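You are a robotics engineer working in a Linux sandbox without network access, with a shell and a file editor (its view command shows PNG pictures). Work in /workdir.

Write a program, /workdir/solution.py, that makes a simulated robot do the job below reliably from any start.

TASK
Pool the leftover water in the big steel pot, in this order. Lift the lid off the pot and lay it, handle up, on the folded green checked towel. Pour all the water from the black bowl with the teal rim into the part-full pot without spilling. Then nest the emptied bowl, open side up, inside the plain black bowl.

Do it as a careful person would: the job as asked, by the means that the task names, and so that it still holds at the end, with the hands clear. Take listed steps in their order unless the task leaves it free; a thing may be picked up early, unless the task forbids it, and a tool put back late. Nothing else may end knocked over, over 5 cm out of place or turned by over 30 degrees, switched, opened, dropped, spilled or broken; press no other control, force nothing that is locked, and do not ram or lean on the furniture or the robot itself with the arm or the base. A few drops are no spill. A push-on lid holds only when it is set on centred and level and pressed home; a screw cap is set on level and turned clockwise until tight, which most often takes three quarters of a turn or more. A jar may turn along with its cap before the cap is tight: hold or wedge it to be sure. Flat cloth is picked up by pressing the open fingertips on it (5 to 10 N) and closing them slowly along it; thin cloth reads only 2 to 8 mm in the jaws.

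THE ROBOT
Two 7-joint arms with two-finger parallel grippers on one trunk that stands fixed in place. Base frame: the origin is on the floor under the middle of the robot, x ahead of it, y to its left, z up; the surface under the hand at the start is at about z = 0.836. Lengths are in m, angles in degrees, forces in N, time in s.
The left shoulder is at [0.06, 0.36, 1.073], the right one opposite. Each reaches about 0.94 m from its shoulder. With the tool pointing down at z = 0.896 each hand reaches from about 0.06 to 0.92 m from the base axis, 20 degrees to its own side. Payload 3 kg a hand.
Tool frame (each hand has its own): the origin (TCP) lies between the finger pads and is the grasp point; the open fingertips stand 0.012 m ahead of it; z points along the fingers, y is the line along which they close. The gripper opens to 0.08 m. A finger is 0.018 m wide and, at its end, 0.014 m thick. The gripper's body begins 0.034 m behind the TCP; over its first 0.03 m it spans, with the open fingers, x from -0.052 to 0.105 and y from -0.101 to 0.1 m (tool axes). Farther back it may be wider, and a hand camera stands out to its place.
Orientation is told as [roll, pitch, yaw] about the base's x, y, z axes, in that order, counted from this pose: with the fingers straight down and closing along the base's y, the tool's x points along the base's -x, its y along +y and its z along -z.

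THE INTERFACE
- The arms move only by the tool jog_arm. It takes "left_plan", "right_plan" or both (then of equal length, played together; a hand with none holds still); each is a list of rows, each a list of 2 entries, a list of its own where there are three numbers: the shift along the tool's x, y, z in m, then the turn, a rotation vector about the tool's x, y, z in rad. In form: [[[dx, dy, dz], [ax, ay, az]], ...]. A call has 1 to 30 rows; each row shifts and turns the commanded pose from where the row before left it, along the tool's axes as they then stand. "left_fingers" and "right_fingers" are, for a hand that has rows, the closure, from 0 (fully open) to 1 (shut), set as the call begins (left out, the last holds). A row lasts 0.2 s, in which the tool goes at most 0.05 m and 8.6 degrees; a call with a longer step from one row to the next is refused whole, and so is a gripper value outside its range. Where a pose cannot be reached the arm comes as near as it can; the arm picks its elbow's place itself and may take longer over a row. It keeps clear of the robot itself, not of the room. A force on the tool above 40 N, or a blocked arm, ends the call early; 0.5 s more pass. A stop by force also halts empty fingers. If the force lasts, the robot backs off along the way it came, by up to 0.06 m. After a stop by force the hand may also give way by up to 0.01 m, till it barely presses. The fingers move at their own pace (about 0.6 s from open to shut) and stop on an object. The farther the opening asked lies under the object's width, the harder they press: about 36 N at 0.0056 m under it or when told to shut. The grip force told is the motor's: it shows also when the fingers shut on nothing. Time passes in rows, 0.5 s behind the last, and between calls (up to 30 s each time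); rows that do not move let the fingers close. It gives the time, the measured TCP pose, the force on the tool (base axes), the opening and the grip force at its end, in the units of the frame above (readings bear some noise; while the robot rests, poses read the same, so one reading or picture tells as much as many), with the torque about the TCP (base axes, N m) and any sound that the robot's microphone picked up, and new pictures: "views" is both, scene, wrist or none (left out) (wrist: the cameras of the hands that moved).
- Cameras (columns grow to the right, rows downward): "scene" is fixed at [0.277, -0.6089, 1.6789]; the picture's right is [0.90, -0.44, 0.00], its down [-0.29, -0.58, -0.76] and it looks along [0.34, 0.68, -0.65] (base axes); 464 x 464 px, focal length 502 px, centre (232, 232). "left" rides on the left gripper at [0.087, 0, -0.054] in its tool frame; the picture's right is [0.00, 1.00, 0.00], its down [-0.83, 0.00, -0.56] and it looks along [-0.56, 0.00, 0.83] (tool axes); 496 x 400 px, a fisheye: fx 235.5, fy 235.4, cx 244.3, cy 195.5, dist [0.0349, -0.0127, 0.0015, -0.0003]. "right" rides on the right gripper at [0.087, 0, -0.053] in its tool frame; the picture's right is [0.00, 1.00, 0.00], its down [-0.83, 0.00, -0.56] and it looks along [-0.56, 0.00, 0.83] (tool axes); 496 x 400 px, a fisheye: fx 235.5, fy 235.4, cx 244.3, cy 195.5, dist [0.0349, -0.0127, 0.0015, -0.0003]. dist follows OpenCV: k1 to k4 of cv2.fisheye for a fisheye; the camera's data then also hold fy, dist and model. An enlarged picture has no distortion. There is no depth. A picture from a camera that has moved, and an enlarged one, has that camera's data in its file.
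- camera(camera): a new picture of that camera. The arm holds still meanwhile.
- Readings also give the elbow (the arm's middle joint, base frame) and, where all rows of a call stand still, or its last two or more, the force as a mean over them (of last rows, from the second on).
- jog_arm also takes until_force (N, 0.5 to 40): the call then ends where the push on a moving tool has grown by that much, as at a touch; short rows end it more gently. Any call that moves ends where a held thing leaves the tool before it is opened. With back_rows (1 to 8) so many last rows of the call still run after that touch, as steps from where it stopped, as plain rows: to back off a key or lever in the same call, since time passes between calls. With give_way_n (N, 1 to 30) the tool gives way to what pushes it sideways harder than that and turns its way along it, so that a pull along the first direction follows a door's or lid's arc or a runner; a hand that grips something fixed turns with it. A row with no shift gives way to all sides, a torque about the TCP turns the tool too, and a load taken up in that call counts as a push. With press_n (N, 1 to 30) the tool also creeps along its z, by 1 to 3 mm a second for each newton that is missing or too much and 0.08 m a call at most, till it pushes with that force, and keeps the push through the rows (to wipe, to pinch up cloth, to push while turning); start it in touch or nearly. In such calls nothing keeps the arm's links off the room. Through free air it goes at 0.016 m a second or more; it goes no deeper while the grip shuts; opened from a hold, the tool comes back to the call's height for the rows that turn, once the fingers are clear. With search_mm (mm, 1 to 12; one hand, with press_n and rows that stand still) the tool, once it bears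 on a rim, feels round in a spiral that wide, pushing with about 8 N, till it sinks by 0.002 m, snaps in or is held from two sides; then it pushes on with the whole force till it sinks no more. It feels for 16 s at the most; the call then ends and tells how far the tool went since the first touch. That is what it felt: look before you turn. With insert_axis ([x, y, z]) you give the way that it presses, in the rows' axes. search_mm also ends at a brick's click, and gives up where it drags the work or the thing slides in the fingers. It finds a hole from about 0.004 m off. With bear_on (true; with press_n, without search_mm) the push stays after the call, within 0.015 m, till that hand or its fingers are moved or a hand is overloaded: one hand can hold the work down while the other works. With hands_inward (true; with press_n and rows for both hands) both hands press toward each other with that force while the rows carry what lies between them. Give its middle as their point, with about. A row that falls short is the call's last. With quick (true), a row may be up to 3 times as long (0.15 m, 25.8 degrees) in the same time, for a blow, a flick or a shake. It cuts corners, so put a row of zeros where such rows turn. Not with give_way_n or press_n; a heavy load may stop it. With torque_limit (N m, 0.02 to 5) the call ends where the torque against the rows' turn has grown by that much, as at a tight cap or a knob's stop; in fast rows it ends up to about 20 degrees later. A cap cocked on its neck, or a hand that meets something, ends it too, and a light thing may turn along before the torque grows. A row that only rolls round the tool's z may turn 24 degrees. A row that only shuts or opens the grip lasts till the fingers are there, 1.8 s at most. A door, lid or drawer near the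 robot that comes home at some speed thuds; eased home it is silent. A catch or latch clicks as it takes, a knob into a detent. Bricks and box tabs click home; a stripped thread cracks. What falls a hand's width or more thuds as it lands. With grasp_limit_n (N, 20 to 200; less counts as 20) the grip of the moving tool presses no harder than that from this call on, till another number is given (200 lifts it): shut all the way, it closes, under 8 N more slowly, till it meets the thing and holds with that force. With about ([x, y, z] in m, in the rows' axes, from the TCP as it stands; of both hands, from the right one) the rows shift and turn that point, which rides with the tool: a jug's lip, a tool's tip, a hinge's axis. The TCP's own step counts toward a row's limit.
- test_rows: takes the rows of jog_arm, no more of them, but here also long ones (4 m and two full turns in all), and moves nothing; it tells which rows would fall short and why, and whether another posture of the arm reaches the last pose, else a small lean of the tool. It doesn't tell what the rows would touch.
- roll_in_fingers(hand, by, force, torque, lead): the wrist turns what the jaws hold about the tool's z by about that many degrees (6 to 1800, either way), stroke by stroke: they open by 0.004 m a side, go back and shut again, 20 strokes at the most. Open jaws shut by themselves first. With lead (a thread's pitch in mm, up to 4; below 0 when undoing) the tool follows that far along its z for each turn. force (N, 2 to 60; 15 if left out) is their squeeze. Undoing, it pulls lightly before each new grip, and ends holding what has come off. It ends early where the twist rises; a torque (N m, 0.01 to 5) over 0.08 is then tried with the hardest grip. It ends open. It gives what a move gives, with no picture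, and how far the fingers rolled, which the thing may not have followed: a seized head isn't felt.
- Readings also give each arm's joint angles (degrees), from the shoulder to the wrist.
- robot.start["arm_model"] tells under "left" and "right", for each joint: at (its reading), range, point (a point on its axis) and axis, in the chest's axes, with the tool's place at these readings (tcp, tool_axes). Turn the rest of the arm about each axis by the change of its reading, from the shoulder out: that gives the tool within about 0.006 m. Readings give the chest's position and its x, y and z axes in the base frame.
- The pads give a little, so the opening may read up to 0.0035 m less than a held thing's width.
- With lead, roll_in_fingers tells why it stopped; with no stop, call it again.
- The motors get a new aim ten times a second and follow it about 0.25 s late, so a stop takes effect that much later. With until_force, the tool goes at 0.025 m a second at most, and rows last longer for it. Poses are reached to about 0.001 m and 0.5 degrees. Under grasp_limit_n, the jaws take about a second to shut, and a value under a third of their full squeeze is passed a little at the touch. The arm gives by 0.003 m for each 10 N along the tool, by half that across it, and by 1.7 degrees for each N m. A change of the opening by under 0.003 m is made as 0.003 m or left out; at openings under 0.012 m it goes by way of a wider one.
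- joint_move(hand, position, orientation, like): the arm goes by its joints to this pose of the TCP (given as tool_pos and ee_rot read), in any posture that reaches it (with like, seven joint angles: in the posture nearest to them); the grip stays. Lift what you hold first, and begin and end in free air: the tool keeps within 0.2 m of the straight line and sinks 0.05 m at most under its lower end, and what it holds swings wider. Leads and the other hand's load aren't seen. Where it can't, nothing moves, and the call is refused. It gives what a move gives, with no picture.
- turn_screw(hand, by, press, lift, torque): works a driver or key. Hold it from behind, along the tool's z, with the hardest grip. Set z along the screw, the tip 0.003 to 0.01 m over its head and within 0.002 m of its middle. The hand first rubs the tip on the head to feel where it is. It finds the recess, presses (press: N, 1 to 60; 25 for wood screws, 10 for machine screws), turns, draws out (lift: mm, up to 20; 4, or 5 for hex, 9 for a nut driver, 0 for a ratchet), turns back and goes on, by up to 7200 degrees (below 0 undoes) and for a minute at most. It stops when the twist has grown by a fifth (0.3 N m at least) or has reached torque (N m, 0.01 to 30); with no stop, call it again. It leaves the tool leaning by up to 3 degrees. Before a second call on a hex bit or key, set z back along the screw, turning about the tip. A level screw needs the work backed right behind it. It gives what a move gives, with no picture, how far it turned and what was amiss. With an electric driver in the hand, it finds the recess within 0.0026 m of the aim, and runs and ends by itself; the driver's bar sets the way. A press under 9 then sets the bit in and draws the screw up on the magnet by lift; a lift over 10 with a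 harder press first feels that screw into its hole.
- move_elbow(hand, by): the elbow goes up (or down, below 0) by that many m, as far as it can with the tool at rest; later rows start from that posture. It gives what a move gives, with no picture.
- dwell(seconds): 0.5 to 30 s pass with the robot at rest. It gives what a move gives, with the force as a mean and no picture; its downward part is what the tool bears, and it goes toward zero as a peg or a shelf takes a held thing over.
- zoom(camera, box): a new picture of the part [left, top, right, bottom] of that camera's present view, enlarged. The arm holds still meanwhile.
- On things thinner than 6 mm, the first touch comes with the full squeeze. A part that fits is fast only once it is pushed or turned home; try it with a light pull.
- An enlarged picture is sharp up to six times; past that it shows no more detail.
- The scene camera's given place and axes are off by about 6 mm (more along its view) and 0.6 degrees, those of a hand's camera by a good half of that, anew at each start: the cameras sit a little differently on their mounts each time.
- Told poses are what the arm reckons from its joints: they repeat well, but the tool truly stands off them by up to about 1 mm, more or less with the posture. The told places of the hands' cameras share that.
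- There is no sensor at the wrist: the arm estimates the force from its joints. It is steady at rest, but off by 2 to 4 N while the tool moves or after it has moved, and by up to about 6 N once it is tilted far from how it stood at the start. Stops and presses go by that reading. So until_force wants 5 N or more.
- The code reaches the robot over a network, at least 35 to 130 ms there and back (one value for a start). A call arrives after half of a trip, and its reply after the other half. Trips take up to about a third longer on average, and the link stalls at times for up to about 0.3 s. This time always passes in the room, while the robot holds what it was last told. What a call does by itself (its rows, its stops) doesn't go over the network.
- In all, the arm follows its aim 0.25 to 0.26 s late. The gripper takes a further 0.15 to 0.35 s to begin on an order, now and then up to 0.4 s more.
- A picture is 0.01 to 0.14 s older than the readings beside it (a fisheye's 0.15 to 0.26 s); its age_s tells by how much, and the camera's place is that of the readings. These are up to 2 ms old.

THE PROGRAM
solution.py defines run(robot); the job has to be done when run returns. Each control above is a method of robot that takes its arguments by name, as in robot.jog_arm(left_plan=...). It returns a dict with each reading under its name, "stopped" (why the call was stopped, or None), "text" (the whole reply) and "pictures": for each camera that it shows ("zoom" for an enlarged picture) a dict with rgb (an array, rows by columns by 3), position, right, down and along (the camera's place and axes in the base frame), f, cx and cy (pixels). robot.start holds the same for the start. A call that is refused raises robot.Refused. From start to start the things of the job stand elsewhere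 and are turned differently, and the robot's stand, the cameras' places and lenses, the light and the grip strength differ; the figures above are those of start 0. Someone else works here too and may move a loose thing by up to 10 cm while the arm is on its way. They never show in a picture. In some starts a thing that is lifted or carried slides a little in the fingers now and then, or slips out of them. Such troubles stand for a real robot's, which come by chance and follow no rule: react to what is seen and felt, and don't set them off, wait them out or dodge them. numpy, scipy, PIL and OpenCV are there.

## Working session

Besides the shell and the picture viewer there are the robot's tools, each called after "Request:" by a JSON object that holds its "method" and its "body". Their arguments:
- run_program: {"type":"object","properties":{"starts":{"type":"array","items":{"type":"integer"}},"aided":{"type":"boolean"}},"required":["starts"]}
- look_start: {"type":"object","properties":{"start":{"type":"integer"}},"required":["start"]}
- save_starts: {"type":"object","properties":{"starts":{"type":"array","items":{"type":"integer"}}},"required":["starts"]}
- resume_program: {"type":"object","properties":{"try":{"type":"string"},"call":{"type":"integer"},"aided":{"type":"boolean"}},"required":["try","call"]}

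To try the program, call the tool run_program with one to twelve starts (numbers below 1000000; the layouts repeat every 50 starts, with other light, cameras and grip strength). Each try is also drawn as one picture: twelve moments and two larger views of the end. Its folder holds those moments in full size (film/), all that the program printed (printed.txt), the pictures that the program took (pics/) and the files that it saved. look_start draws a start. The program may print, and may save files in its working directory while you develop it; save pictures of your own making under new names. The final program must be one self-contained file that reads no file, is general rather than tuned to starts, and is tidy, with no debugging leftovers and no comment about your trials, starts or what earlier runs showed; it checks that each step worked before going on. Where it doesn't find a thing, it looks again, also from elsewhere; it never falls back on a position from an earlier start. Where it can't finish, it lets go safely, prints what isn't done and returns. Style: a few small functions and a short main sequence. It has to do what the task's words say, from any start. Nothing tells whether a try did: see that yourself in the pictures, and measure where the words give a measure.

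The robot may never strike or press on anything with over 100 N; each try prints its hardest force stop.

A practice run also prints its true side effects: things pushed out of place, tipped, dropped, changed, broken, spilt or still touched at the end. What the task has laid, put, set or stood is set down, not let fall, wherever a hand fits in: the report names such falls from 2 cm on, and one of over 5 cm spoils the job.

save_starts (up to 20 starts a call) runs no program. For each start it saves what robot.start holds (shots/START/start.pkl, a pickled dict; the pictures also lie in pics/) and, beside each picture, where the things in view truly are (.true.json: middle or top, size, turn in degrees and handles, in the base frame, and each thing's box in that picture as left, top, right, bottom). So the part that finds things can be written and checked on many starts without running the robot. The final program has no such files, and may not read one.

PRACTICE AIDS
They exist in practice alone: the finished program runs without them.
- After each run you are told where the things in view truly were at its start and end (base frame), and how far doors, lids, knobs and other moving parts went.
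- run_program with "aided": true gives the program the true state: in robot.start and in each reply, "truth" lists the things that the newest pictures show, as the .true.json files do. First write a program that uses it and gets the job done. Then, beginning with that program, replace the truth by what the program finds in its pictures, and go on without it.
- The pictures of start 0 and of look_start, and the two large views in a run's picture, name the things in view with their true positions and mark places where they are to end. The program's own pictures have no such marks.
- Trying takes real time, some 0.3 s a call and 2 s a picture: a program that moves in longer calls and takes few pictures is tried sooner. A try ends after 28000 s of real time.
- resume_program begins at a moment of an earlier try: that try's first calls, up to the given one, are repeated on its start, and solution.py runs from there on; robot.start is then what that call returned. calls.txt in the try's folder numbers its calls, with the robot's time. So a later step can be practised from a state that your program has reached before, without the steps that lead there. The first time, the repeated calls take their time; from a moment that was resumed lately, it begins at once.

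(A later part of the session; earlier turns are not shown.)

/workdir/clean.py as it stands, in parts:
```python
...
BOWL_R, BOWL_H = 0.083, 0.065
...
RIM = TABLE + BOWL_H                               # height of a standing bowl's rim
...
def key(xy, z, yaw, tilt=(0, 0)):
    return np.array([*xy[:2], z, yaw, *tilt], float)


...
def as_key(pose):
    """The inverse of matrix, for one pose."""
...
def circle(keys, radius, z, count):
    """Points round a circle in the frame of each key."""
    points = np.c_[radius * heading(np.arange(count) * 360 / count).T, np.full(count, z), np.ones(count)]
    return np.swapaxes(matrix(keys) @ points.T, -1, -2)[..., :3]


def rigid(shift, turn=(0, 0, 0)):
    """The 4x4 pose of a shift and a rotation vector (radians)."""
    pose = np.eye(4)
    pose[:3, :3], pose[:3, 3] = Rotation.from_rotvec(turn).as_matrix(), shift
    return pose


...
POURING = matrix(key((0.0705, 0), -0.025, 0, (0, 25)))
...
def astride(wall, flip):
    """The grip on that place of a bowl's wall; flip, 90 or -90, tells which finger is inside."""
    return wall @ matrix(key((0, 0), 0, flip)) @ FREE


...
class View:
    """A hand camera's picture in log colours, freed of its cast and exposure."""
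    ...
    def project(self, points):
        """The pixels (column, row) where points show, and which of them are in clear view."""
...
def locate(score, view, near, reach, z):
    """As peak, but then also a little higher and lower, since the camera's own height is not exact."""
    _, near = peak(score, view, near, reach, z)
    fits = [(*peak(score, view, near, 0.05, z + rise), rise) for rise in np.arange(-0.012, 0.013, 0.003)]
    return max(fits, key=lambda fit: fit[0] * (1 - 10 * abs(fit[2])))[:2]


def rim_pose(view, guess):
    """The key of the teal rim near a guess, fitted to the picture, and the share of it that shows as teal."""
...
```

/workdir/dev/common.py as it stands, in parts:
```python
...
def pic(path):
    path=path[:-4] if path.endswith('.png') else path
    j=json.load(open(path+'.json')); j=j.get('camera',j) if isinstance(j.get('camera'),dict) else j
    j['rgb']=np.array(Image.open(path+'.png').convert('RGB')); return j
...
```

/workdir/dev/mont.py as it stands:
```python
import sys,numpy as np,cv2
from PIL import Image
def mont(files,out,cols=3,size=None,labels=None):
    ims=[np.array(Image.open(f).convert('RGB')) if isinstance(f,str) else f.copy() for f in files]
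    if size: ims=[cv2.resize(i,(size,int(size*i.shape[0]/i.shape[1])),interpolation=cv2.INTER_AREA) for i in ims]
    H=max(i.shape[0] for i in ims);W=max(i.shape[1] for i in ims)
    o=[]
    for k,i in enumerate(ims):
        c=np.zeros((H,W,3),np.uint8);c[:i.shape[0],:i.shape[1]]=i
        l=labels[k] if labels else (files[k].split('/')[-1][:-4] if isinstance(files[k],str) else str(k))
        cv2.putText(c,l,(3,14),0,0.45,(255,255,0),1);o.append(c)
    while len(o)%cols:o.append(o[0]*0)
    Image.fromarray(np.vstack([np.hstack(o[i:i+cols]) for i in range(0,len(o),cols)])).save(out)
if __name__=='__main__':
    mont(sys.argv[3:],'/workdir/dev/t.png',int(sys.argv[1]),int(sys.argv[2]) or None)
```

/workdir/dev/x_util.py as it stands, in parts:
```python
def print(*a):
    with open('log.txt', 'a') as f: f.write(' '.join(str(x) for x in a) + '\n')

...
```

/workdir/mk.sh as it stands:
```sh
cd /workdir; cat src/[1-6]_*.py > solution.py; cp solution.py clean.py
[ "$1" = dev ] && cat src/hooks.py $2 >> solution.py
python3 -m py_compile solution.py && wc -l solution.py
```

Request:
{"method": "run_program", "body": {"starts": [11,13,25,29,32,35,37,38,42,44,46,47], "aided": true}}

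```text
start 11: the program ran to its end; ended at 271 s after 99 calls; force stops 0; side effects: none; picture: runs/048_start11/film.png
truly, at the start (base frame, m): pot lid middle [0.597, -0.269, 1.026], turned -175.0 degrees; folded tea towel middle [0.878, 0.016, 0.844], turned 64.0 degrees; plastic bowl middle [0.499, -0.015, 0.869], turned 136.0 degrees; stock pot middle [0.597, -0.269, 0.942], turned -127.0 degrees; black bowl top [0.725, 0.244, 0.84], turned -52.0 degrees
truly, at the end (base frame, m): pot lid middle [0.87, 0.021, 0.87], turned 177.0 degrees; plastic bowl middle [0.727, 0.242, 0.883], turned -131.0 degrees; stock pot middle [0.597, -0.269, 0.942], turned -127.0 degrees; black bowl top [0.729, 0.24, 0.84], turned -50.0 degrees
DROP 0.196 tilt 71
Setback: dropped

start 13: the program ran to its end; ended at 267 s after 101 calls; force stops 0; side effects: none; picture: runs/048_start13/film.png
truly, at the start (base frame, m): pot lid middle [0.612, -0.168, 1.026], turned -130.0 degrees; folded tea towel middle [0.715, 0.357, 0.844], turned -22.0 degrees; plastic bowl middle [0.32, -0.015, 0.869], turned -88.0 degrees; stock pot middle [0.612, -0.168, 0.942], turned -82.0 degrees; black bowl top [0.325, 0.385, 0.84], turned -80.0 degrees
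truly, at the end (base frame, m): pot lid middle [0.711, 0.361, 0.87], turned -90.0 degrees; plastic bowl middle [0.32, 0.38, 0.882], turned -109.0 degrees; stock pot middle [0.612, -0.168, 0.942], turned -82.0 degrees; black bowl top [0.317, 0.381, 0.84], turned -80.0 degrees; plastic bowl middle [0.317, 0.381, 0.869], turned -80.0 degrees
DROP 0.189 tilt 69
Setback: dropped

start 25: the program ran to its end; ended at 264 s after 100 calls; force stops 0; side effects: none; picture: runs/048_start25/film.png
truly, at the start (base frame, m): pot lid middle [0.562, -0.318, 1.026], turned -130.0 degrees; folded tea towel middle [0.699, 0.171, 0.844], turned -79.0 degrees; plastic bowl middle [0.32, -0.12, 0.869], turned -90.0 degrees; stock pot middle [0.562, -0.318, 0.942], turned -82.0 degrees; black bowl top [0.293, 0.154, 0.84], turned 7.0 degrees
truly, at the end (base frame, m): pot lid middle [0.66, 0.17, 0.87], turned 150.0 degrees; plastic bowl middle [0.293, 0.16, 0.881], turned -5.0 degrees; stock pot middle [0.562, -0.318, 0.942], turned -82.0 degrees; black bowl top [0.293, 0.16, 0.84], turned 7.0 degrees; rag bag middle [0.62, 0.62, 0.962], turned -70.0 degrees; black tub middle [0.62, 0.62, 0.915], turned -90.0 degrees
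DROP 0.068 tilt 17
Setback: dropped

start 29: the program ran to its end; ended at 256 s after 102 calls; force stops 0; side effects: none; picture: runs/048_start29/film.png
truly, at the start (base frame, m): pot lid middle [0.562, -0.068, 1.026], turned -130.0 degrees; folded tea towel middle [0.559, 0.313, 0.844], turned -180.0 degrees; plastic bowl middle [0.285, 0.056, 0.869], turned -11.0 degrees; stock pot middle [0.562, -0.068, 0.942], turned -82.0 degrees; black bowl top [0.322, 0.594, 0.84], turned 131.0 degrees
truly, at the end (base frame, m): pot lid middle [0.557, 0.302, 0.87], turned -105.0 degrees; plastic bowl middle [0.326, 0.592, 0.877], turned 65.0 degrees; stock pot middle [0.562, -0.068, 0.942], turned -82.0 degrees; black bowl top [0.326, 0.592, 0.84], turned 133.0 degrees; plastic bowl middle [0.326, 0.592, 0.869], turned 133.0 degrees
DROP 0.012 tilt 4
Setback: dropped

start 32: the program ran to its end; ended at 261 s after 101 calls; force stops 0; side effects: none; picture: runs/048_start32/film.png
truly, at the start (base frame, m): pot lid middle [0.562, -0.118, 1.026], turned -130.0 degrees; folded tea towel middle [0.682, 0.438, 0.844], turned -94.0 degrees; plastic bowl middle [0.439, 0.282, 0.869], turned 119.0 degrees; stock pot middle [0.562, -0.118, 0.942], turned -82.0 degrees; black bowl top [0.427, 0.492, 0.84], turned -90.0 degrees
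truly, at the end (base frame, m): pot lid middle [0.658, 0.436, 0.87], turned -90.0 degrees; plastic bowl middle [0.43, 0.49, 0.879], turned -132.0 degrees; stock pot middle [0.562, -0.118, 0.942], turned -82.0 degrees; black bowl top [0.43, 0.487, 0.84], turned -86.0 degrees; plastic bowl middle [0.43, 0.487, 0.869], turned -86.0 degrees
DROP 0.212 tilt 71
Setback: dropped

start 35: the program ran to its end; ended at 270 s after 101 calls; force stops 0; side effects: none; picture: runs/048_start35/film.png
truly, at the start (base frame, m): pot lid middle [0.612, -0.118, 1.026], turned -130.0 degrees; folded tea towel middle [0.726, 0.438, 0.844], turned 115.0 degrees; plastic bowl middle [0.355, -0.037, 0.869], turned 93.0 degrees; stock pot middle [0.612, -0.118, 0.942], turned -82.0 degrees; black bowl top [0.352, 0.529, 0.84], turned 103.0 degrees
truly, at the end (base frame, m): pot lid middle [0.711, 0.434, 0.87], turned -90.0 degrees; plastic bowl middle [0.352, 0.531, 0.877], turned 124.0 degrees; stock pot middle [0.612, -0.118, 0.942], turned -82.0 degrees; black bowl top [0.352, 0.531, 0.84], turned 101.0 degrees; plastic bowl middle [0.352, 0.531, 0.869], turned 101.0 degrees
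DROP 0.152 tilt 81
Setback: dropped

start 37: the program ran to its end; ended at 271 s after 101 calls; force stops 0; side effects: none; picture: runs/048_start37/film.png
truly, at the start (base frame, m): pot lid middle [0.562, -0.118, 1.026], turned -130.0 degrees; folded tea towel middle [0.64, 0.288, 0.844], turned 93.0 degrees; plastic bowl middle [0.295, 0.134, 0.869], turned -167.0 degrees; stock pot middle [0.562, -0.118, 0.942], turned -82.0 degrees; black bowl top [0.417, 0.46, 0.84], turned 163.0 degrees; plastic bowl middle [0.417, 0.46, 0.869], turned 163.0 degrees
truly, at the end (base frame, m): pot lid middle [0.634, 0.285, 0.87], turned -90.0 degrees; plastic bowl middle [0.418, 0.457, 0.879], turned -84.0 degrees; stock pot middle [0.562, -0.118, 0.942], turned -82.0 degrees; black bowl top [0.419, 0.455, 0.84], turned 164.0 degrees; plastic bowl middle [0.419, 0.455, 0.869], turned 164.0 degrees
DROP 0.033 tilt 14
Setback: dropped

start 38: the program ran to its end; ended at 264 s after 101 calls; force stops 0; side effects: none; picture: runs/048_start38/film.png
truly, at the start (base frame, m): pot lid middle [0.562, -0.168, 1.026], turned -130.0 degrees; folded tea towel middle [0.682, 0.225, 0.844], turned -11.0 degrees; plastic bowl middle [0.284, 0.012, 0.869], turned -12.0 degrees; stock pot middle [0.562, -0.168, 0.942], turned -82.0 degrees; black bowl top [0.313, 0.413, 0.84], turned 136.0 degrees
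truly, at the end (base frame, m): pot lid middle [0.666, 0.222, 0.87], turned -90.0 degrees; plastic bowl middle [0.305, 0.407, 0.883], turned -14.0 degrees; stock pot middle [0.562, -0.168, 0.942], turned -82.0 degrees; black bowl top [0.302, 0.407, 0.84], turned 133.0 degrees; plastic bowl middle [0.302, 0.407, 0.869], turned 133.0 degrees
DROP 0.195 tilt 71
Setback: dropped

start 42: the program ran to its end; ended at 267 s after 101 calls; force stops 0; side effects: none; picture: runs/048_start42/film.png
truly, at the start (base frame, m): pot lid middle [0.562, -0.118, 1.026], turned -130.0 degrees; folded tea towel middle [0.571, 0.219, 0.844], turned 158.0 degrees; plastic bowl middle [0.32, 0.08, 0.869], turned -90.0 degrees; stock pot middle [0.562, -0.118, 0.942], turned -82.0 degrees; black bowl top [0.333, 0.3, 0.84], turned -137.0 degrees; plastic bowl middle [0.333, 0.3, 0.869], turned -137.0 degrees
truly, at the end (base frame, m): pot lid middle [0.564, 0.216, 0.87], turned -105.0 degrees; plastic bowl middle [0.327, 0.3, 0.883], turned -102.0 degrees; stock pot middle [0.562, -0.118, 0.942], turned -82.0 degrees; black bowl top [0.324, 0.3, 0.84], turned -136.0 degrees
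DROP 0.019 tilt 11
Setback: dropped

start 44: the program ran to its end; ended at 263 s after 103 calls; force stops 0; side effects: none; picture: runs/048_start44/film.png
truly, at the start (base frame, m): pot lid middle [0.597, -0.269, 1.026], turned -175.0 degrees; folded tea towel middle [0.851, 0.019, 0.844], turned -50.0 degrees; plastic bowl middle [0.612, 0.122, 0.869], turned 59.0 degrees; stock pot middle [0.597, -0.269, 0.942], turned -127.0 degrees; black bowl top [0.839, 0.34, 0.84], turned 31.0 degrees
truly, at the end (base frame, m): pot lid middle [0.847, 0.018, 0.87], turned 150.0 degrees; plastic bowl middle [0.847, 0.338, 0.877], turned -173.0 degrees; stock pot middle [0.597, -0.269, 0.942], turned -127.0 degrees; black bowl top [0.847, 0.338, 0.84], turned 30.0 degrees
DROP 0.132 tilt 17
Setback: dropped

start 46: the program ran to its end; ended at 302 s after 107 calls; force stops 0; side effects: none; picture: runs/048_start46/film.png
truly, at the start (base frame, m): pot lid middle [0.526, -0.339, 1.026], turned -175.0 degrees; folded tea towel middle [0.829, -0.042, 0.844], turned -135.0 degrees; plastic bowl middle [0.49, 0.028, 0.869], turned 135.0 degrees; stock pot middle [0.526, -0.339, 0.942], turned -127.0 degrees; black bowl top [0.705, 0.233, 0.84], turned 37.0 degrees
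truly, at the end (base frame, m): pot lid middle [0.831, -0.042, 0.87], turned 162.0 degrees; plastic bowl middle [0.705, 0.232, 0.881], turned -133.0 degrees; stock pot middle [0.526, -0.339, 0.942], turned -127.0 degrees; black bowl top [0.705, 0.231, 0.84], turned 38.0 degrees
DROP 0.111 tilt 17
Setback: dropped

start 47: the program ran to its end; ended at 257 s after 102 calls; force stops 0; side effects: none; picture: runs/048_start47/film.png
truly, at the start (base frame, m): pot lid middle [0.562, -0.218, 1.026], turned -130.0 degrees; folded tea towel middle [0.531, 0.083, 0.844], turned 54.0 degrees; plastic bowl middle [0.296, -0.206, 0.869], turned 0.0 degrees; stock pot middle [0.562, -0.218, 0.942], turned -82.0 degrees; black bowl top [0.283, 0.203, 0.84], turned -78.0 degrees
truly, at the end (base frame, m): pot lid middle [0.539, 0.108, 0.87], turned -105.0 degrees; folded tea towel middle [0.531, 0.083, 0.844], turned 54.0 degrees; plastic bowl middle [0.28, 0.206, 0.878], turned -127.0 degrees; stock pot middle [0.562, -0.218, 0.942], turned -82.0 degrees; black bowl top [0.279, 0.207, 0.84], turned -82.0 degrees; rag bag middle [0.62, 0.72, 0.962], turned -70.0 degrees
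DROP 0.187 tilt 70
Setback: dropped
```

```bash
cd /workdir && bash mk.sh && cmp solution.py dev/final_045.py && echo same && grep -nE "open\(|truth|pickle|json|time\.|DROP|hooks" solution.py; grep -n "print(" solution.py
```

```text
1075 solution.py
same
1051:            print(f"Setback: {trouble}")
1061:            print(f"The hands are not clear yet: {trouble}")
1074:        print(f"Not done: {'; '.join(steps)} ({trouble})")
```

Request:
{"method": "run_program", "body": {"starts": [226,227,228,229,230,231,232,233,234,235,236,237]}}

```text
start 226: the program ran to its end; ended at 193 s after 70 calls; force stops 0; side effects: none; picture: runs/049_start226/film.png
truly, at the start (base frame, m): pot lid middle [0.562, -0.118, 1.026], turned -130.0 degrees; folded tea towel middle [0.461, 0.315, 0.844], turned 123.0 degrees; plastic bowl middle [0.32, 0.08, 0.869], turned -90.0 degrees; stock pot middle [0.562, -0.118, 0.942], turned -82.0 degrees; black bowl top [0.321, 0.531, 0.84], turned 175.0 degrees
truly, at the end (base frame, m): pot lid middle [0.451, 0.314, 0.87], turned 0.0 degrees; plastic bowl middle [0.321, 0.532, 0.878], turned -29.0 degrees; stock pot middle [0.562, -0.118, 0.942], turned -82.0 degrees; black bowl top [0.321, 0.531, 0.84], turned 173.0 degrees; plastic bowl middle [0.321, 0.531, 0.869], turned 173.0 degrees

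start 227: the program ran to its end; ended at 187 s after 70 calls; force stops 0; side effects: none; picture: runs/049_start227/film.png
truly, at the start (base frame, m): pot lid middle [0.612, -0.068, 1.026], turned -130.0 degrees; folded tea towel middle [0.727, 0.306, 0.844], turned -52.0 degrees; plastic bowl middle [0.418, 0.272, 0.869], turned -112.0 degrees; stock pot middle [0.612, -0.068, 0.942], turned -82.0 degrees; black bowl top [0.518, 0.567, 0.84], turned 115.0 degrees; plastic bowl middle [0.518, 0.567, 0.869], turned 115.0 degrees
truly, at the end (base frame, m): pot lid middle [0.703, 0.309, 0.87], turned -15.0 degrees; plastic bowl middle [0.52, 0.565, 0.878], turned -85.0 degrees; stock pot middle [0.612, -0.068, 0.942], turned -82.0 degrees; black bowl top [0.521, 0.564, 0.84], turned 117.0 degrees; plastic bowl middle [0.521, 0.564, 0.869], turned 117.0 degrees

start 228: the program ran to its end; ended at 194 s after 71 calls; force stops 0; side effects: none; picture: runs/049_start228/film.png
truly, at the start (base frame, m): pot lid middle [0.612, -0.118, 1.026], turned -130.0 degrees; folded tea towel middle [0.72, 0.289, 0.844], turned -9.0 degrees; plastic bowl middle [0.332, 0.016, 0.869], turned -87.0 degrees; stock pot middle [0.612, -0.118, 0.942], turned -82.0 degrees; black bowl top [0.486, 0.373, 0.84], turned 131.0 degrees; plastic bowl middle [0.486, 0.373, 0.869], turned 131.0 degrees
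truly, at the end (base frame, m): pot lid middle [0.714, 0.292, 0.87], turned -15.0 degrees; plastic bowl middle [0.487, 0.37, 0.883], turned -33.0 degrees; stock pot middle [0.612, -0.118, 0.942], turned -82.0 degrees; black bowl top [0.487, 0.366, 0.84], turned 131.0 degrees; plastic bowl middle [0.487, 0.366, 0.869], turned 131.0 degrees

start 229: the program ran to its end; ended at 194 s after 71 calls; force stops 0; side effects: none; picture: runs/049_start229/film.png
truly, at the start (base frame, m): pot lid middle [0.562, -0.068, 1.026], turned -130.0 degrees; folded tea towel middle [0.559, 0.313, 0.844], turned -180.0 degrees; plastic bowl middle [0.285, 0.056, 0.869], turned -11.0 degrees; stock pot middle [0.562, -0.068, 0.942], turned -82.0 degrees; black bowl top [0.322, 0.594, 0.84], turned 131.0 degrees
truly, at the end (base frame, m): pot lid middle [0.558, 0.307, 0.87], turned -15.0 degrees; plastic bowl middle [0.324, 0.592, 0.882], turned 49.0 degrees; stock pot middle [0.562, -0.068, 0.942], turned -82.0 degrees; black bowl top [0.325, 0.59, 0.84], turned 132.0 degrees; plastic bowl middle [0.325, 0.59, 0.869], turned 132.0 degrees

start 230: the program ran to its end; ended at 302 s after 101 calls; force stops 0; side effects: none; picture: runs/049_start230/film.png
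truly, at the start (base frame, m): pot lid middle [0.612, -0.118, 1.026], turned -130.0 degrees; folded tea towel middle [0.67, 0.209, 0.844], turned 59.0 degrees; plastic bowl middle [0.38, 0.188, 0.869], turned -170.0 degrees; stock pot middle [0.612, -0.118, 0.942], turned -82.0 degrees; black bowl top [0.543, 0.448, 0.84], turned 109.0 degrees; plastic bowl middle [0.543, 0.448, 0.869], turned 109.0 degrees
truly, at the end (base frame, m): pot lid middle [0.662, 0.204, 0.87], turned -120.0 degrees; plastic bowl middle [0.548, 0.447, 0.878], turned -132.0 degrees; stock pot middle [0.612, -0.118, 0.942], turned -82.0 degrees; black bowl top [0.549, 0.447, 0.84], turned 116.0 degrees; plastic bowl middle [0.549, 0.447, 0.869], turned 116.0 degrees
Setback: what was held has left the fingers

start 231: the program ran to its end; ended at 199 s after 72 calls; force stops 0; side effects: none; picture: runs/049_start231/film.png
truly, at the start (base frame, m): pot lid middle [0.562, -0.118, 1.026], turned -130.0 degrees; folded tea towel middle [0.59, 0.19, 0.844], turned 91.0 degrees; plastic bowl middle [0.289, 0.102, 0.869], turned -23.0 degrees; stock pot middle [0.562, -0.118, 0.942], turned -82.0 degrees; black bowl top [0.424, 0.471, 0.84], turned -36.0 degrees; plastic bowl middle [0.424, 0.471, 0.869], turned -36.0 degrees
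truly, at the end (base frame, m): pot lid middle [0.586, 0.187, 0.87], turned 1.0 degrees; plastic bowl middle [0.425, 0.467, 0.877], turned 29.0 degrees; stock pot middle [0.562, -0.118, 0.942], turned -82.0 degrees; black bowl top [0.425, 0.467, 0.84], turned -38.0 degrees; plastic bowl middle [0.425, 0.467, 0.869], turned -38.0 degrees

start 232: the program ran to its end; ended at 197 s after 72 calls; force stops 0; side effects: none; picture: runs/049_start232/film.png
truly, at the start (base frame, m): pot lid middle [0.562, -0.118, 1.026], turned -130.0 degrees; folded tea towel middle [0.682, 0.438, 0.844], turned -94.0 degrees; plastic bowl middle [0.439, 0.282, 0.869], turned 119.0 degrees; stock pot middle [0.562, -0.118, 0.942], turned -82.0 degrees; black bowl top [0.427, 0.492, 0.84], turned -90.0 degrees
truly, at the end (base frame, m): pot lid middle [0.671, 0.45, 0.87], turned 0.0 degrees; folded tea towel middle [0.682, 0.438, 0.844], turned -94.0 degrees; plastic bowl middle [0.428, 0.491, 0.882], turned -143.0 degrees; stock pot middle [0.562, -0.118, 0.942], turned -82.0 degrees; black bowl top [0.428, 0.49, 0.84], turned -91.0 degrees; plastic bowl middle [0.428, 0.49, 0.869], turned -91.0 degrees

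start 233: the program ran to its end; ended at 202 s after 72 calls; force stops 0; side effects: none; picture: runs/049_start233/film.png
truly, at the start (base frame, m): pot lid middle [0.612, -0.168, 1.026], turned -130.0 degrees; folded tea towel middle [0.642, 0.419, 0.844], turned -111.0 degrees; plastic bowl middle [0.337, -0.16, 0.869], turned 163.0 degrees; stock pot middle [0.612, -0.168, 0.942], turned -82.0 degrees; black bowl top [0.401, 0.32, 0.84], turned -112.0 degrees
truly, at the end (base frame, m): pot lid middle [0.659, 0.418, 0.87], turned 45.0 degrees; folded tea towel middle [0.642, 0.419, 0.844], turned -111.0 degrees; plastic bowl middle [0.403, 0.312, 0.877], turned 162.0 degrees; stock pot middle [0.612, -0.168, 0.942], turned -82.0 degrees; black bowl top [0.403, 0.312, 0.84], turned -108.0 degrees; plastic bowl middle [0.403, 0.312, 0.869], turned -108.0 degrees

start 234: the program ran to its end; ended at 192 s after 70 calls; force stops 0; side effects: none; picture: runs/049_start234/film.png
truly, at the start (base frame, m): pot lid middle [0.562, -0.068, 1.026], turned -130.0 degrees; folded tea towel middle [0.632, 0.238, 0.844], turned -128.0 degrees; plastic bowl middle [0.307, 0.16, 0.869], turned -85.0 degrees; stock pot middle [0.562, -0.068, 0.942], turned -82.0 degrees; black bowl top [0.399, 0.536, 0.84], turned -139.0 degrees; plastic bowl middle [0.399, 0.536, 0.869], turned -139.0 degrees
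truly, at the end (base frame, m): pot lid middle [0.632, 0.238, 0.87], turned -16.0 degrees; plastic bowl middle [0.402, 0.533, 0.881], turned 4.0 degrees; stock pot middle [0.562, -0.068, 0.942], turned -82.0 degrees; black bowl top [0.402, 0.532, 0.84], turned -137.0 degrees; plastic bowl middle [0.402, 0.532, 0.869], turned -137.0 degrees

start 235: the program ran to its end; ended at 202 s after 72 calls; force stops 0; side effects: none; picture: runs/049_start235/film.png
truly, at the start (base frame, m): pot lid middle [0.612, -0.118, 1.026], turned -130.0 degrees; folded tea towel middle [0.726, 0.438, 0.844], turned 115.0 degrees; plastic bowl middle [0.355, -0.037, 0.869], turned 93.0 degrees; stock pot middle [0.612, -0.118, 0.942], turned -82.0 degrees; black bowl top [0.352, 0.529, 0.84], turned 104.0 degrees
truly, at the end (base frame, m): pot lid middle [0.712, 0.434, 0.87], turned 30.0 degrees; plastic bowl middle [0.353, 0.527, 0.878], turned 125.0 degrees; stock pot middle [0.612, -0.118, 0.942], turned -82.0 degrees; black bowl top [0.353, 0.526, 0.84], turned 102.0 degrees; plastic bowl middle [0.353, 0.526, 0.869], turned 102.0 degrees

start 236: the program ran to its end; ended at 195 s after 71 calls; force stops 0; side effects: none; picture: runs/049_start236/film.png
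truly, at the start (base frame, m): pot lid middle [0.562, -0.068, 1.026], turned -130.0 degrees; folded tea towel middle [0.687, 0.406, 0.844], turned -29.0 degrees; plastic bowl middle [0.306, -0.033, 0.869], turned 87.0 degrees; stock pot middle [0.562, -0.068, 0.942], turned -82.0 degrees; black bowl top [0.358, 0.384, 0.84], turned -75.0 degrees
truly, at the end (base frame, m): pot lid middle [0.668, 0.395, 0.87], turned 0.0 degrees; plastic bowl middle [0.353, 0.376, 0.879], turned 41.0 degrees; stock pot middle [0.562, -0.068, 0.942], turned -82.0 degrees; black bowl top [0.35, 0.375, 0.84], turned -71.0 degrees; plastic bowl middle [0.35, 0.375, 0.869], turned -71.0 degrees

start 237: the program ran to its end; ended at 199 s after 70 calls; force stops 0; side effects: none; picture: runs/049_start237/film.png
truly, at the start (base frame, m): pot lid middle [0.562, -0.118, 1.026], turned -130.0 degrees; folded tea towel middle [0.64, 0.288, 0.844], turned 93.0 degrees; plastic bowl middle [0.295, 0.134, 0.869], turned -166.0 degrees; stock pot middle [0.562, -0.118, 0.942], turned -82.0 degrees; black bowl top [0.417, 0.46, 0.84], turned 163.0 degrees
truly, at the end (base frame, m): pot lid middle [0.638, 0.287, 0.87], turned -15.0 degrees; plastic bowl middle [0.418, 0.456, 0.884], turned -97.0 degrees; stock pot middle [0.562, -0.118, 0.942], turned -82.0 degrees; black bowl top [0.417, 0.453, 0.84], turned 163.0 degrees; plastic bowl middle [0.417, 0.453, 0.869], turned 163.0 degrees
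```

Request:
{"method": "run_program", "body": {"starts": [238,239,240,241,242,243,244,245,246,247,248,249]}}

```text
start 238: the program ran to its end; ended at 198 s after 72 calls; force stops 0; side effects: none; picture: runs/050_start238/film.png
truly, at the start (base frame, m): pot lid middle [0.562, -0.168, 1.026], turned -130.0 degrees; folded tea towel middle [0.682, 0.225, 0.844], turned -11.0 degrees; plastic bowl middle [0.284, 0.012, 0.869], turned -12.0 degrees; stock pot middle [0.562, -0.168, 0.942], turned -82.0 degrees; black bowl top [0.313, 0.413, 0.84], turned 136.0 degrees
truly, at the end (base frame, m): pot lid middle [0.665, 0.228, 0.87], turned 15.0 degrees; plastic bowl middle [0.309, 0.41, 0.878], turned -19.0 degrees; stock pot middle [0.562, -0.168, 0.942], turned -82.0 degrees; black bowl top [0.308, 0.41, 0.84], turned 138.0 degrees; plastic bowl middle [0.308, 0.41, 0.869], turned 138.0 degrees

start 239: the program ran to its end; ended at 188 s after 71 calls; force stops 0; side effects: none; picture: runs/050_start239/film.png
truly, at the start (base frame, m): pot lid middle [0.562, -0.068, 1.026], turned -130.0 degrees; folded tea towel middle [0.607, 0.348, 0.844], turned -139.0 degrees; plastic bowl middle [0.361, 0.238, 0.869], turned -22.0 degrees; stock pot middle [0.562, -0.068, 0.942], turned -82.0 degrees; black bowl top [0.314, 0.599, 0.84], turned 171.0 degrees
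truly, at the end (base frame, m): pot lid middle [0.608, 0.343, 0.87], turned 0.0 degrees; plastic bowl middle [0.314, 0.596, 0.882], turned 117.0 degrees; stock pot middle [0.562, -0.068, 0.942], turned -82.0 degrees; black bowl top [0.314, 0.593, 0.84], turned 169.0 degrees; plastic bowl middle [0.314, 0.593, 0.869], turned 169.0 degrees

start 240: the program ran to its end; ended at 188 s after 71 calls; force stops 0; side effects: none; picture: runs/050_start240/film.png
truly, at the start (base frame, m): pot lid middle [0.562, -0.118, 1.026], turned -130.0 degrees; folded tea towel middle [0.632, 0.224, 0.844], turned -174.0 degrees; plastic bowl middle [0.345, 0.2, 0.869], turned -174.0 degrees; stock pot middle [0.562, -0.118, 0.942], turned -82.0 degrees; black bowl top [0.414, 0.483, 0.84], turned -99.0 degrees; plastic bowl middle [0.414, 0.483, 0.869], turned -99.0 degrees
truly, at the end (base frame, m): pot lid middle [0.628, 0.22, 0.87], turned -15.0 degrees; plastic bowl middle [0.416, 0.479, 0.883], turned -108.0 degrees; stock pot middle [0.562, -0.118, 0.942], turned -82.0 degrees; black bowl top [0.417, 0.477, 0.84], turned -99.0 degrees; plastic bowl middle [0.417, 0.477, 0.869], turned -99.0 degrees

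start 241: the program ran to its end; ended at 194 s after 72 calls; force stops 0; side effects: none; picture: runs/050_start241/film.png
truly, at the start (base frame, m): pot lid middle [0.562, -0.168, 1.026], turned -130.0 degrees; folded tea towel middle [0.625, 0.336, 0.844], turned 13.0 degrees; plastic bowl middle [0.297, -0.095, 0.869], turned -170.0 degrees; stock pot middle [0.562, -0.168, 0.942], turned -82.0 degrees; black bowl top [0.358, 0.28, 0.84], turned 100.0 degrees; plastic bowl middle [0.358, 0.28, 0.869], turned 100.0 degrees
truly, at the end (base frame, m): pot lid middle [0.62, 0.327, 0.87], turned 30.0 degrees; plastic bowl middle [0.353, 0.271, 0.881], turned 156.0 degrees; stock pot middle [0.562, -0.168, 0.942], turned -82.0 degrees; black bowl top [0.353, 0.271, 0.84], turned 101.0 degrees

start 242: the program ran to its end; ended at 688 s after 176 calls; force stops 0; side effects: none; picture: runs/050_start242/film.png
truly, at the start (base frame, m): pot lid middle [0.562, -0.118, 1.026], turned -130.0 degrees; folded tea towel middle [0.571, 0.219, 0.844], turned 158.0 degrees; plastic bowl middle [0.32, 0.08, 0.869], turned -90.0 degrees; stock pot middle [0.562, -0.118, 0.942], turned -82.0 degrees; black bowl top [0.333, 0.3, 0.84], turned -137.0 degrees
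truly, at the end (base frame, m): pot lid middle [0.567, 0.218, 0.87], turned -15.0 degrees; plastic bowl middle [0.365, 0.31, 0.877], turned -57.0 degrees; stock pot middle [0.562, -0.118, 0.942], turned -82.0 degrees; black bowl top [0.365, 0.31, 0.84], turned -124.0 degrees; plastic bowl middle [0.365, 0.31, 0.869], turned -124.0 degrees
Setback: the bowl does not sit level in the black one
Setback: the bowl does not sit level in the black one
Setback: the bowl does not sit level in the black one
Setback: the bowl does not sit level in the black one
Setback: the bowl does not sit level in the black one
Setback: the bowl does not sit level in the black one

start 243: the program ran to its end; ended at 203 s after 72 calls; force stops 0; side effects: none; picture: runs/050_start243/film.png
truly, at the start (base frame, m): pot lid middle [0.612, -0.168, 1.026], turned -130.0 degrees; folded tea towel middle [0.611, 0.413, 0.844], turned -112.0 degrees; plastic bowl middle [0.346, 0.081, 0.869], turned 87.0 degrees; stock pot middle [0.612, -0.168, 0.942], turned -82.0 degrees; black bowl top [0.355, 0.317, 0.84], turned -25.0 degrees
truly, at the end (base frame, m): pot lid middle [0.615, 0.405, 0.87], turned 46.0 degrees; plastic bowl middle [0.35, 0.308, 0.877], turned 110.0 degrees; stock pot middle [0.612, -0.168, 0.942], turned -82.0 degrees; black bowl top [0.35, 0.308, 0.84], turned -25.0 degrees; plastic bowl middle [0.35, 0.308, 0.869], turned -25.0 degrees

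start 244: the program ran to its end; ended at 191 s after 73 calls; force stops 0; side effects: none; picture: runs/050_start244/film.png
truly, at the start (base frame, m): pot lid middle [0.597, -0.269, 1.026], turned -175.0 degrees; folded tea towel middle [0.851, 0.019, 0.844], turned -50.0 degrees; plastic bowl middle [0.612, 0.122, 0.869], turned 59.0 degrees; stock pot middle [0.597, -0.269, 0.942], turned -127.0 degrees; black bowl top [0.839, 0.34, 0.84], turned 31.0 degrees
truly, at the end (base frame, m): pot lid middle [0.848, 0.028, 0.87], turned 161.0 degrees; plastic bowl middle [0.847, 0.335, 0.877], turned 123.0 degrees; stock pot middle [0.597, -0.269, 0.942], turned -127.0 degrees; black bowl top [0.847, 0.335, 0.84], turned 33.0 degrees

start 245: the program ran to its end; ended at 199 s after 73 calls; force stops 0; side effects: none; picture: runs/050_start245/film.png
truly, at the start (base frame, m): pot lid middle [0.562, -0.118, 1.026], turned -130.0 degrees; folded tea towel middle [0.536, 0.234, 0.844], turned -18.0 degrees; plastic bowl middle [0.288, -0.087, 0.869], turned -83.0 degrees; stock pot middle [0.562, -0.118, 0.942], turned -82.0 degrees; black bowl top [0.292, 0.279, 0.84], turned -149.0 degrees
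truly, at the end (base frame, m): pot lid middle [0.541, 0.233, 0.87], turned 15.0 degrees; plastic bowl middle [0.292, 0.284, 0.882], turned -162.0 degrees; stock pot middle [0.562, -0.118, 0.942], turned -82.0 degrees; black bowl top [0.291, 0.284, 0.84], turned -149.0 degrees

start 246: the program ran to its end; ended at 183 s after 69 calls; force stops 0; side effects: none; picture: runs/050_start246/film.png
truly, at the start (base frame, m): pot lid middle [0.526, -0.339, 1.026], turned -175.0 degrees; folded tea towel middle [0.829, -0.042, 0.844], turned -135.0 degrees; plastic bowl middle [0.49, 0.028, 0.869], turned 135.0 degrees; stock pot middle [0.526, -0.339, 0.942], turned -127.0 degrees; black bowl top [0.705, 0.233, 0.84], turned 37.0 degrees
truly, at the end (base frame, m): pot lid middle [0.828, -0.038, 0.87], turned 176.0 degrees; plastic bowl middle [0.707, 0.236, 0.879], turned -166.0 degrees; stock pot middle [0.526, -0.339, 0.942], turned -127.0 degrees; black bowl top [0.708, 0.238, 0.84], turned 36.0 degrees

start 247: the program ran to its end; ended at 182 s after 70 calls; force stops 0; side effects: none; picture: runs/050_start247/film.png
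truly, at the start (base frame, m): pot lid middle [0.562, -0.218, 1.026], turned -130.0 degrees; folded tea towel middle [0.531, 0.083, 0.844], turned 54.0 degrees; plastic bowl middle [0.296, -0.206, 0.869], turned 0.0 degrees; stock pot middle [0.562, -0.218, 0.942], turned -82.0 degrees; black bowl top [0.283, 0.203, 0.84], turned -78.0 degrees; plastic bowl middle [0.283, 0.203, 0.869], turned -78.0 degrees
truly, at the end (base frame, m): pot lid middle [0.532, 0.08, 0.87], turned 135.0 degrees; plastic bowl middle [0.282, 0.204, 0.883], turned -93.0 degrees; stock pot middle [0.562, -0.218, 0.942], turned -82.0 degrees; black bowl top [0.279, 0.203, 0.84], turned -78.0 degrees; rag bag middle [0.62, 0.72, 0.962], turned -70.0 degrees

start 248: the program ran to its end; ended at 186 s after 70 calls; force stops 0; side effects: none; picture: runs/050_start248/film.png
truly, at the start (base frame, m): pot lid middle [0.612, -0.168, 1.026], turned -130.0 degrees; folded tea towel middle [0.655, 0.253, 0.844], turned -110.0 degrees; plastic bowl middle [0.37, 0.03, 0.869], turned -90.0 degrees; stock pot middle [0.612, -0.168, 0.942], turned -82.0 degrees; black bowl top [0.404, 0.492, 0.84], turned 64.0 degrees
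truly, at the end (base frame, m): pot lid middle [0.653, 0.242, 0.87], turned 1.0 degrees; plastic bowl middle [0.403, 0.49, 0.878], turned -11.0 degrees; stock pot middle [0.612, -0.168, 0.942], turned -82.0 degrees; black bowl top [0.403, 0.489, 0.84], turned 57.0 degrees; plastic bowl middle [0.403, 0.489, 0.869], turned 57.0 degrees

start 249: the program ran to its end; ended at 189 s after 72 calls; force stops 0; side effects: none; picture: runs/050_start249/film.png
truly, at the start (base frame, m): pot lid middle [0.562, -0.068, 1.026], turned -130.0 degrees; folded tea towel middle [0.565, 0.5, 0.844], turned 67.0 degrees; plastic bowl middle [0.289, -0.021, 0.869], turned 67.0 degrees; stock pot middle [0.562, -0.068, 0.942], turned -82.0 degrees; black bowl top [0.307, 0.579, 0.84], turned -74.0 degrees
truly, at the end (base frame, m): pot lid middle [0.563, 0.499, 0.87], turned 15.0 degrees; plastic bowl middle [0.308, 0.576, 0.877], turned 103.0 degrees; stock pot middle [0.562, -0.068, 0.942], turned -82.0 degrees; black bowl top [0.308, 0.576, 0.84], turned -77.0 degrees; plastic bowl middle [0.308, 0.576, 0.869], turned -77.0 degrees
```

```bash
cd /workdir && cat > dev/t_242.py <<'EOF'
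import sys, glob
sys.path.insert(0,'/workdir'); sys.path.insert(0,'/workdir/dev')
from clean import *
from common import pic
from mont import mont
np.set_printoptions(precision=3, suppress=True)
fs = sorted(glob.glob('/workdir/runs/050_start242/pics/*t.png'))
print([f.split('/')[-1][:-4] for f in fs][10:24], len(fs))
mont(fs[11:19] + fs[-2:], '/workdir/dev/t.png', 5, 330)
EOF
python3 dev/t_242.py; python3 -c "
import glob,sys; sys.path.insert(0,'dev')
from mont import mont
mont(sorted(glob.glob('runs/049_start230/pics/*t.png'))[9:17],'dev/t2.png',4,240)"
```

```text
['056_right', '060_left', '066_left', '069_left', '071_left', '078_left', '086_left', '091_left', '092_right', '095_left', '097_left', '100_left', '103_left', '106_left'] 64
```

View /workdir/dev/t.png

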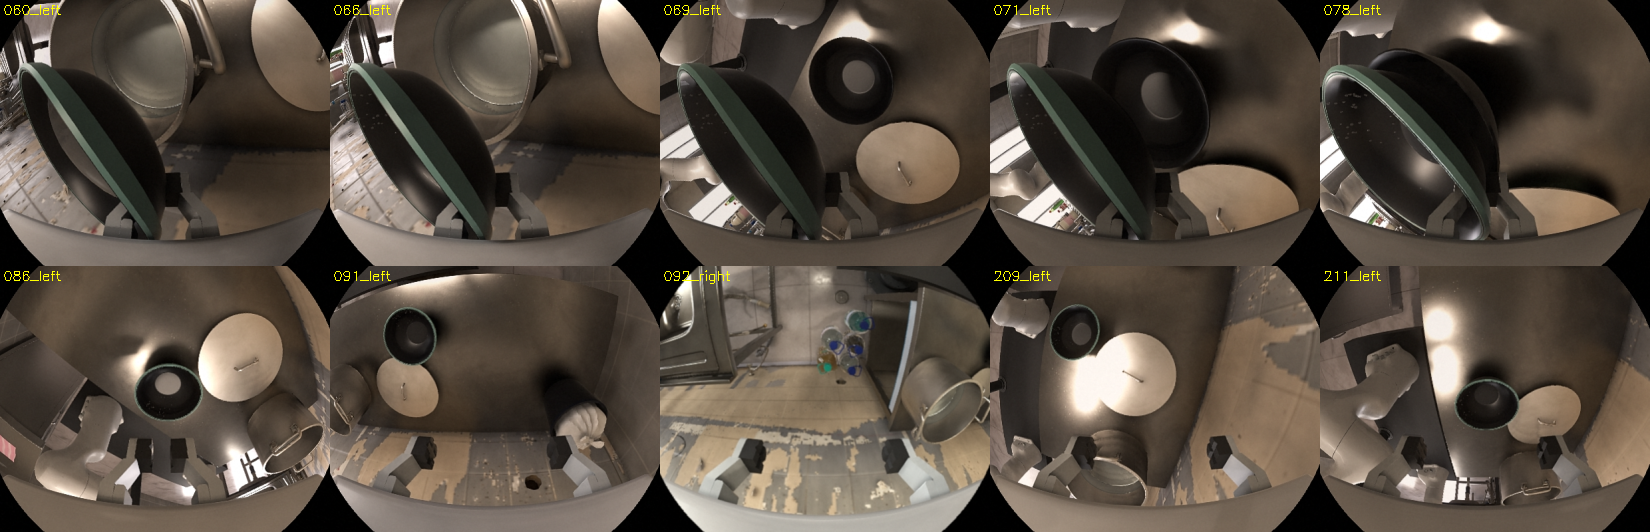

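View /workdir/dev/t2.png

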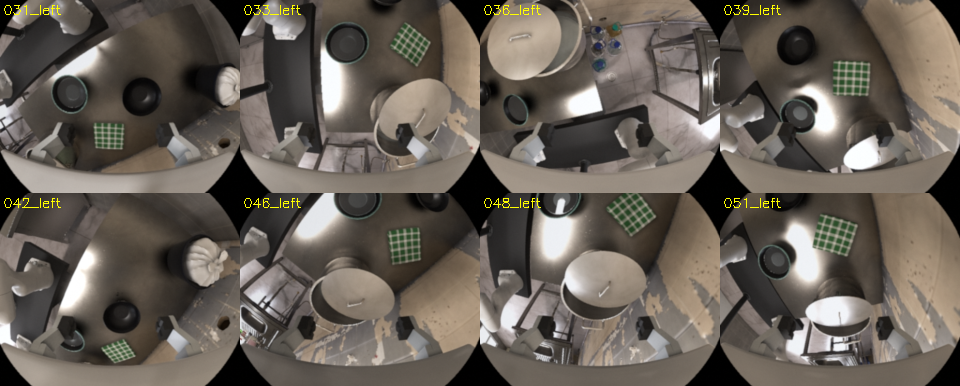

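```bash
cd /workdir && cat > dev/t_242.py <<'EOF'
import sys, glob
sys.path.insert(0,'/workdir'); sys.path.insert(0,'/workdir/dev')
from clean import *
from common import pic
from mont import mont
np.set_printoptions(precision=3, suppress=True)
def V(n):
    p = pic(f'/workdir/runs/050_start242/pics/{n}_left.png'); return View({k: np.array(v) if isinstance(v, list) else v for k, v in p.items()})
CAM = np.eye(4); CAM[:3, :3] = np.array([[0, 1, 0], [-.83, 0, -.56], [-.56, 0, .83]]).T; CAM[:3, 3] = [0.087, 0, -0.054]
def tool(v):
    T = np.eye(4); T[:3, :3] = v.axes.T; T[:3, 3] = v.camera['position']; T = T @ np.linalg.inv(CAM)
    T[:3, :3] = Rotation.from_matrix(T[:3, :3]).as_matrix(); return T
b = np.array([0.333, 0.3]); ims = []
for n in ('060', '066', '069', '071', '078'):
    v = V(n); T = tool(v); best_ = None
    for flip in (-90, 90):
        g = astride(POURING, flip); g = rigid([0, 0, 0.016]) @ g if n == '078' else g
        k = as_key(T @ np.linalg.inv(g))
        if np.hypot(*k[4:]) < 25: r = rim_pose(v, k); print(n, 'tcp', T[:3, 3], 'nominal', k, 'fit', r[0], '%.2f' % r[1])
    im = v.camera['rgb'].copy()
    for u in v.project(circle(r[0], BOWL_R - 0.0015, -0.003, 60))[0]: cv2.circle(im, tuple(int(x) for x in u), 1, (255, 0, 0), -1)
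    for u in v.project(circle(key(b, RIM, 0), BOWL_R, 0, 60))[0]: cv2.circle(im, tuple(int(x) for x in u), 1, (255, 255, 0), -1)
    ims.append(im)
    if n in ('069', '071'): print('   black', locate(score_black, v, b, 0.13, RIM))
print(rim_pose(V('086'), key(b, RIM + 0.01, 0)))
mont(ims[3:], '/workdir/dev/t.png', 2, 496, ['071', '078'])
EOF
python3 dev/t_242.py; sed -n 54,70p runs/050_start242/calls.txt | tr '\n' ';'
```

```text
060 tcp [0.641 0.012 1.112] nominal [ 0.623 -0.057  1.137 75.317 -0.193  0.205] fit [ 0.621 -0.064  1.129 75.317  0.835 -5.63 ] 0.50
066 tcp [0.646 0.006 1.112] nominal [ 0.629 -0.059  1.144 75.354 -1.125  5.511] fit [ 0.627 -0.061  1.144 75.354 -3.929 -0.674] 0.39
069 tcp [0.394 0.334 1.108] nominal [ 0.336  0.299  1.14  30.862  0.147  5.612] fit [ 0.326  0.293  1.132 30.862  2.34   1.484] 0.48
   black (np.float32(0.73973155), array([0.327, 0.297]))
071 tcp [0.393 0.332 0.983] nominal [ 0.334  0.298  1.015 30.329  0.342  5.923] fit [ 0.325  0.292  1.012 30.329 -4.127  1.944] 0.38
   black (np.float32(0.3527598), array([0.328, 0.295]))
078 tcp [0.396 0.334 0.925] nominal [ 0.335  0.298  0.93  30.423  0.029 -3.245] fit [ 0.333  0.298  0.947 30.423  0.1    2.524] 0.66
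(array([0.368, 0.313, 0.912, 0.   , 0.82 , 0.243]), np.float64(1.0))
54 155.4 s camera;55 157.5 s jog_arm;56 159.8 s jog_arm;57 161.3 s jog_arm;58 162.2 s jog_arm;59 163.2 s jog_arm;60 163.2 s camera;61 166.1 s jog_arm;62 167.6 s jog_arm;63 169.0 s jog_arm;64 171.6 s jog_arm;65 173.3 s jog_arm;66 177.4 s jog_arm;67 177.4 s camera;68 184.0 s jog_arm;69 185.0 s jog_arm;70 186.6 s jog_arm;
```

View /workdir/dev/t.png

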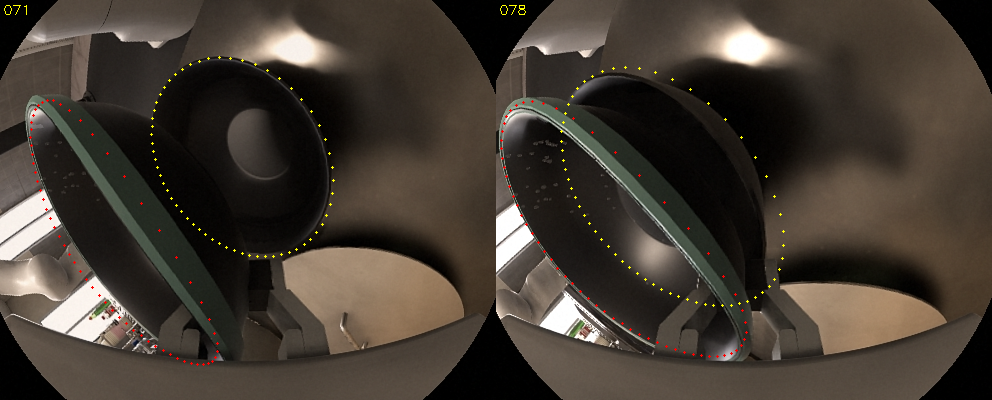

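```bash
cd /workdir; ls; cmp solution.py dev/final_045.py && echo same; wc -l solution.py; ls runs | tail -15
```

```text
__pycache__
clean.py
dev
mk.sh
pics
runs
shots
sm.sh
solution.py
src
start0
same
1075 solution.py
049_start235
049_start236
049_start237
050_start238
050_start239
050_start240
050_start241
050_start242
050_start243
050_start244
050_start245
050_start246
050_start247
050_start248
050_start249
```

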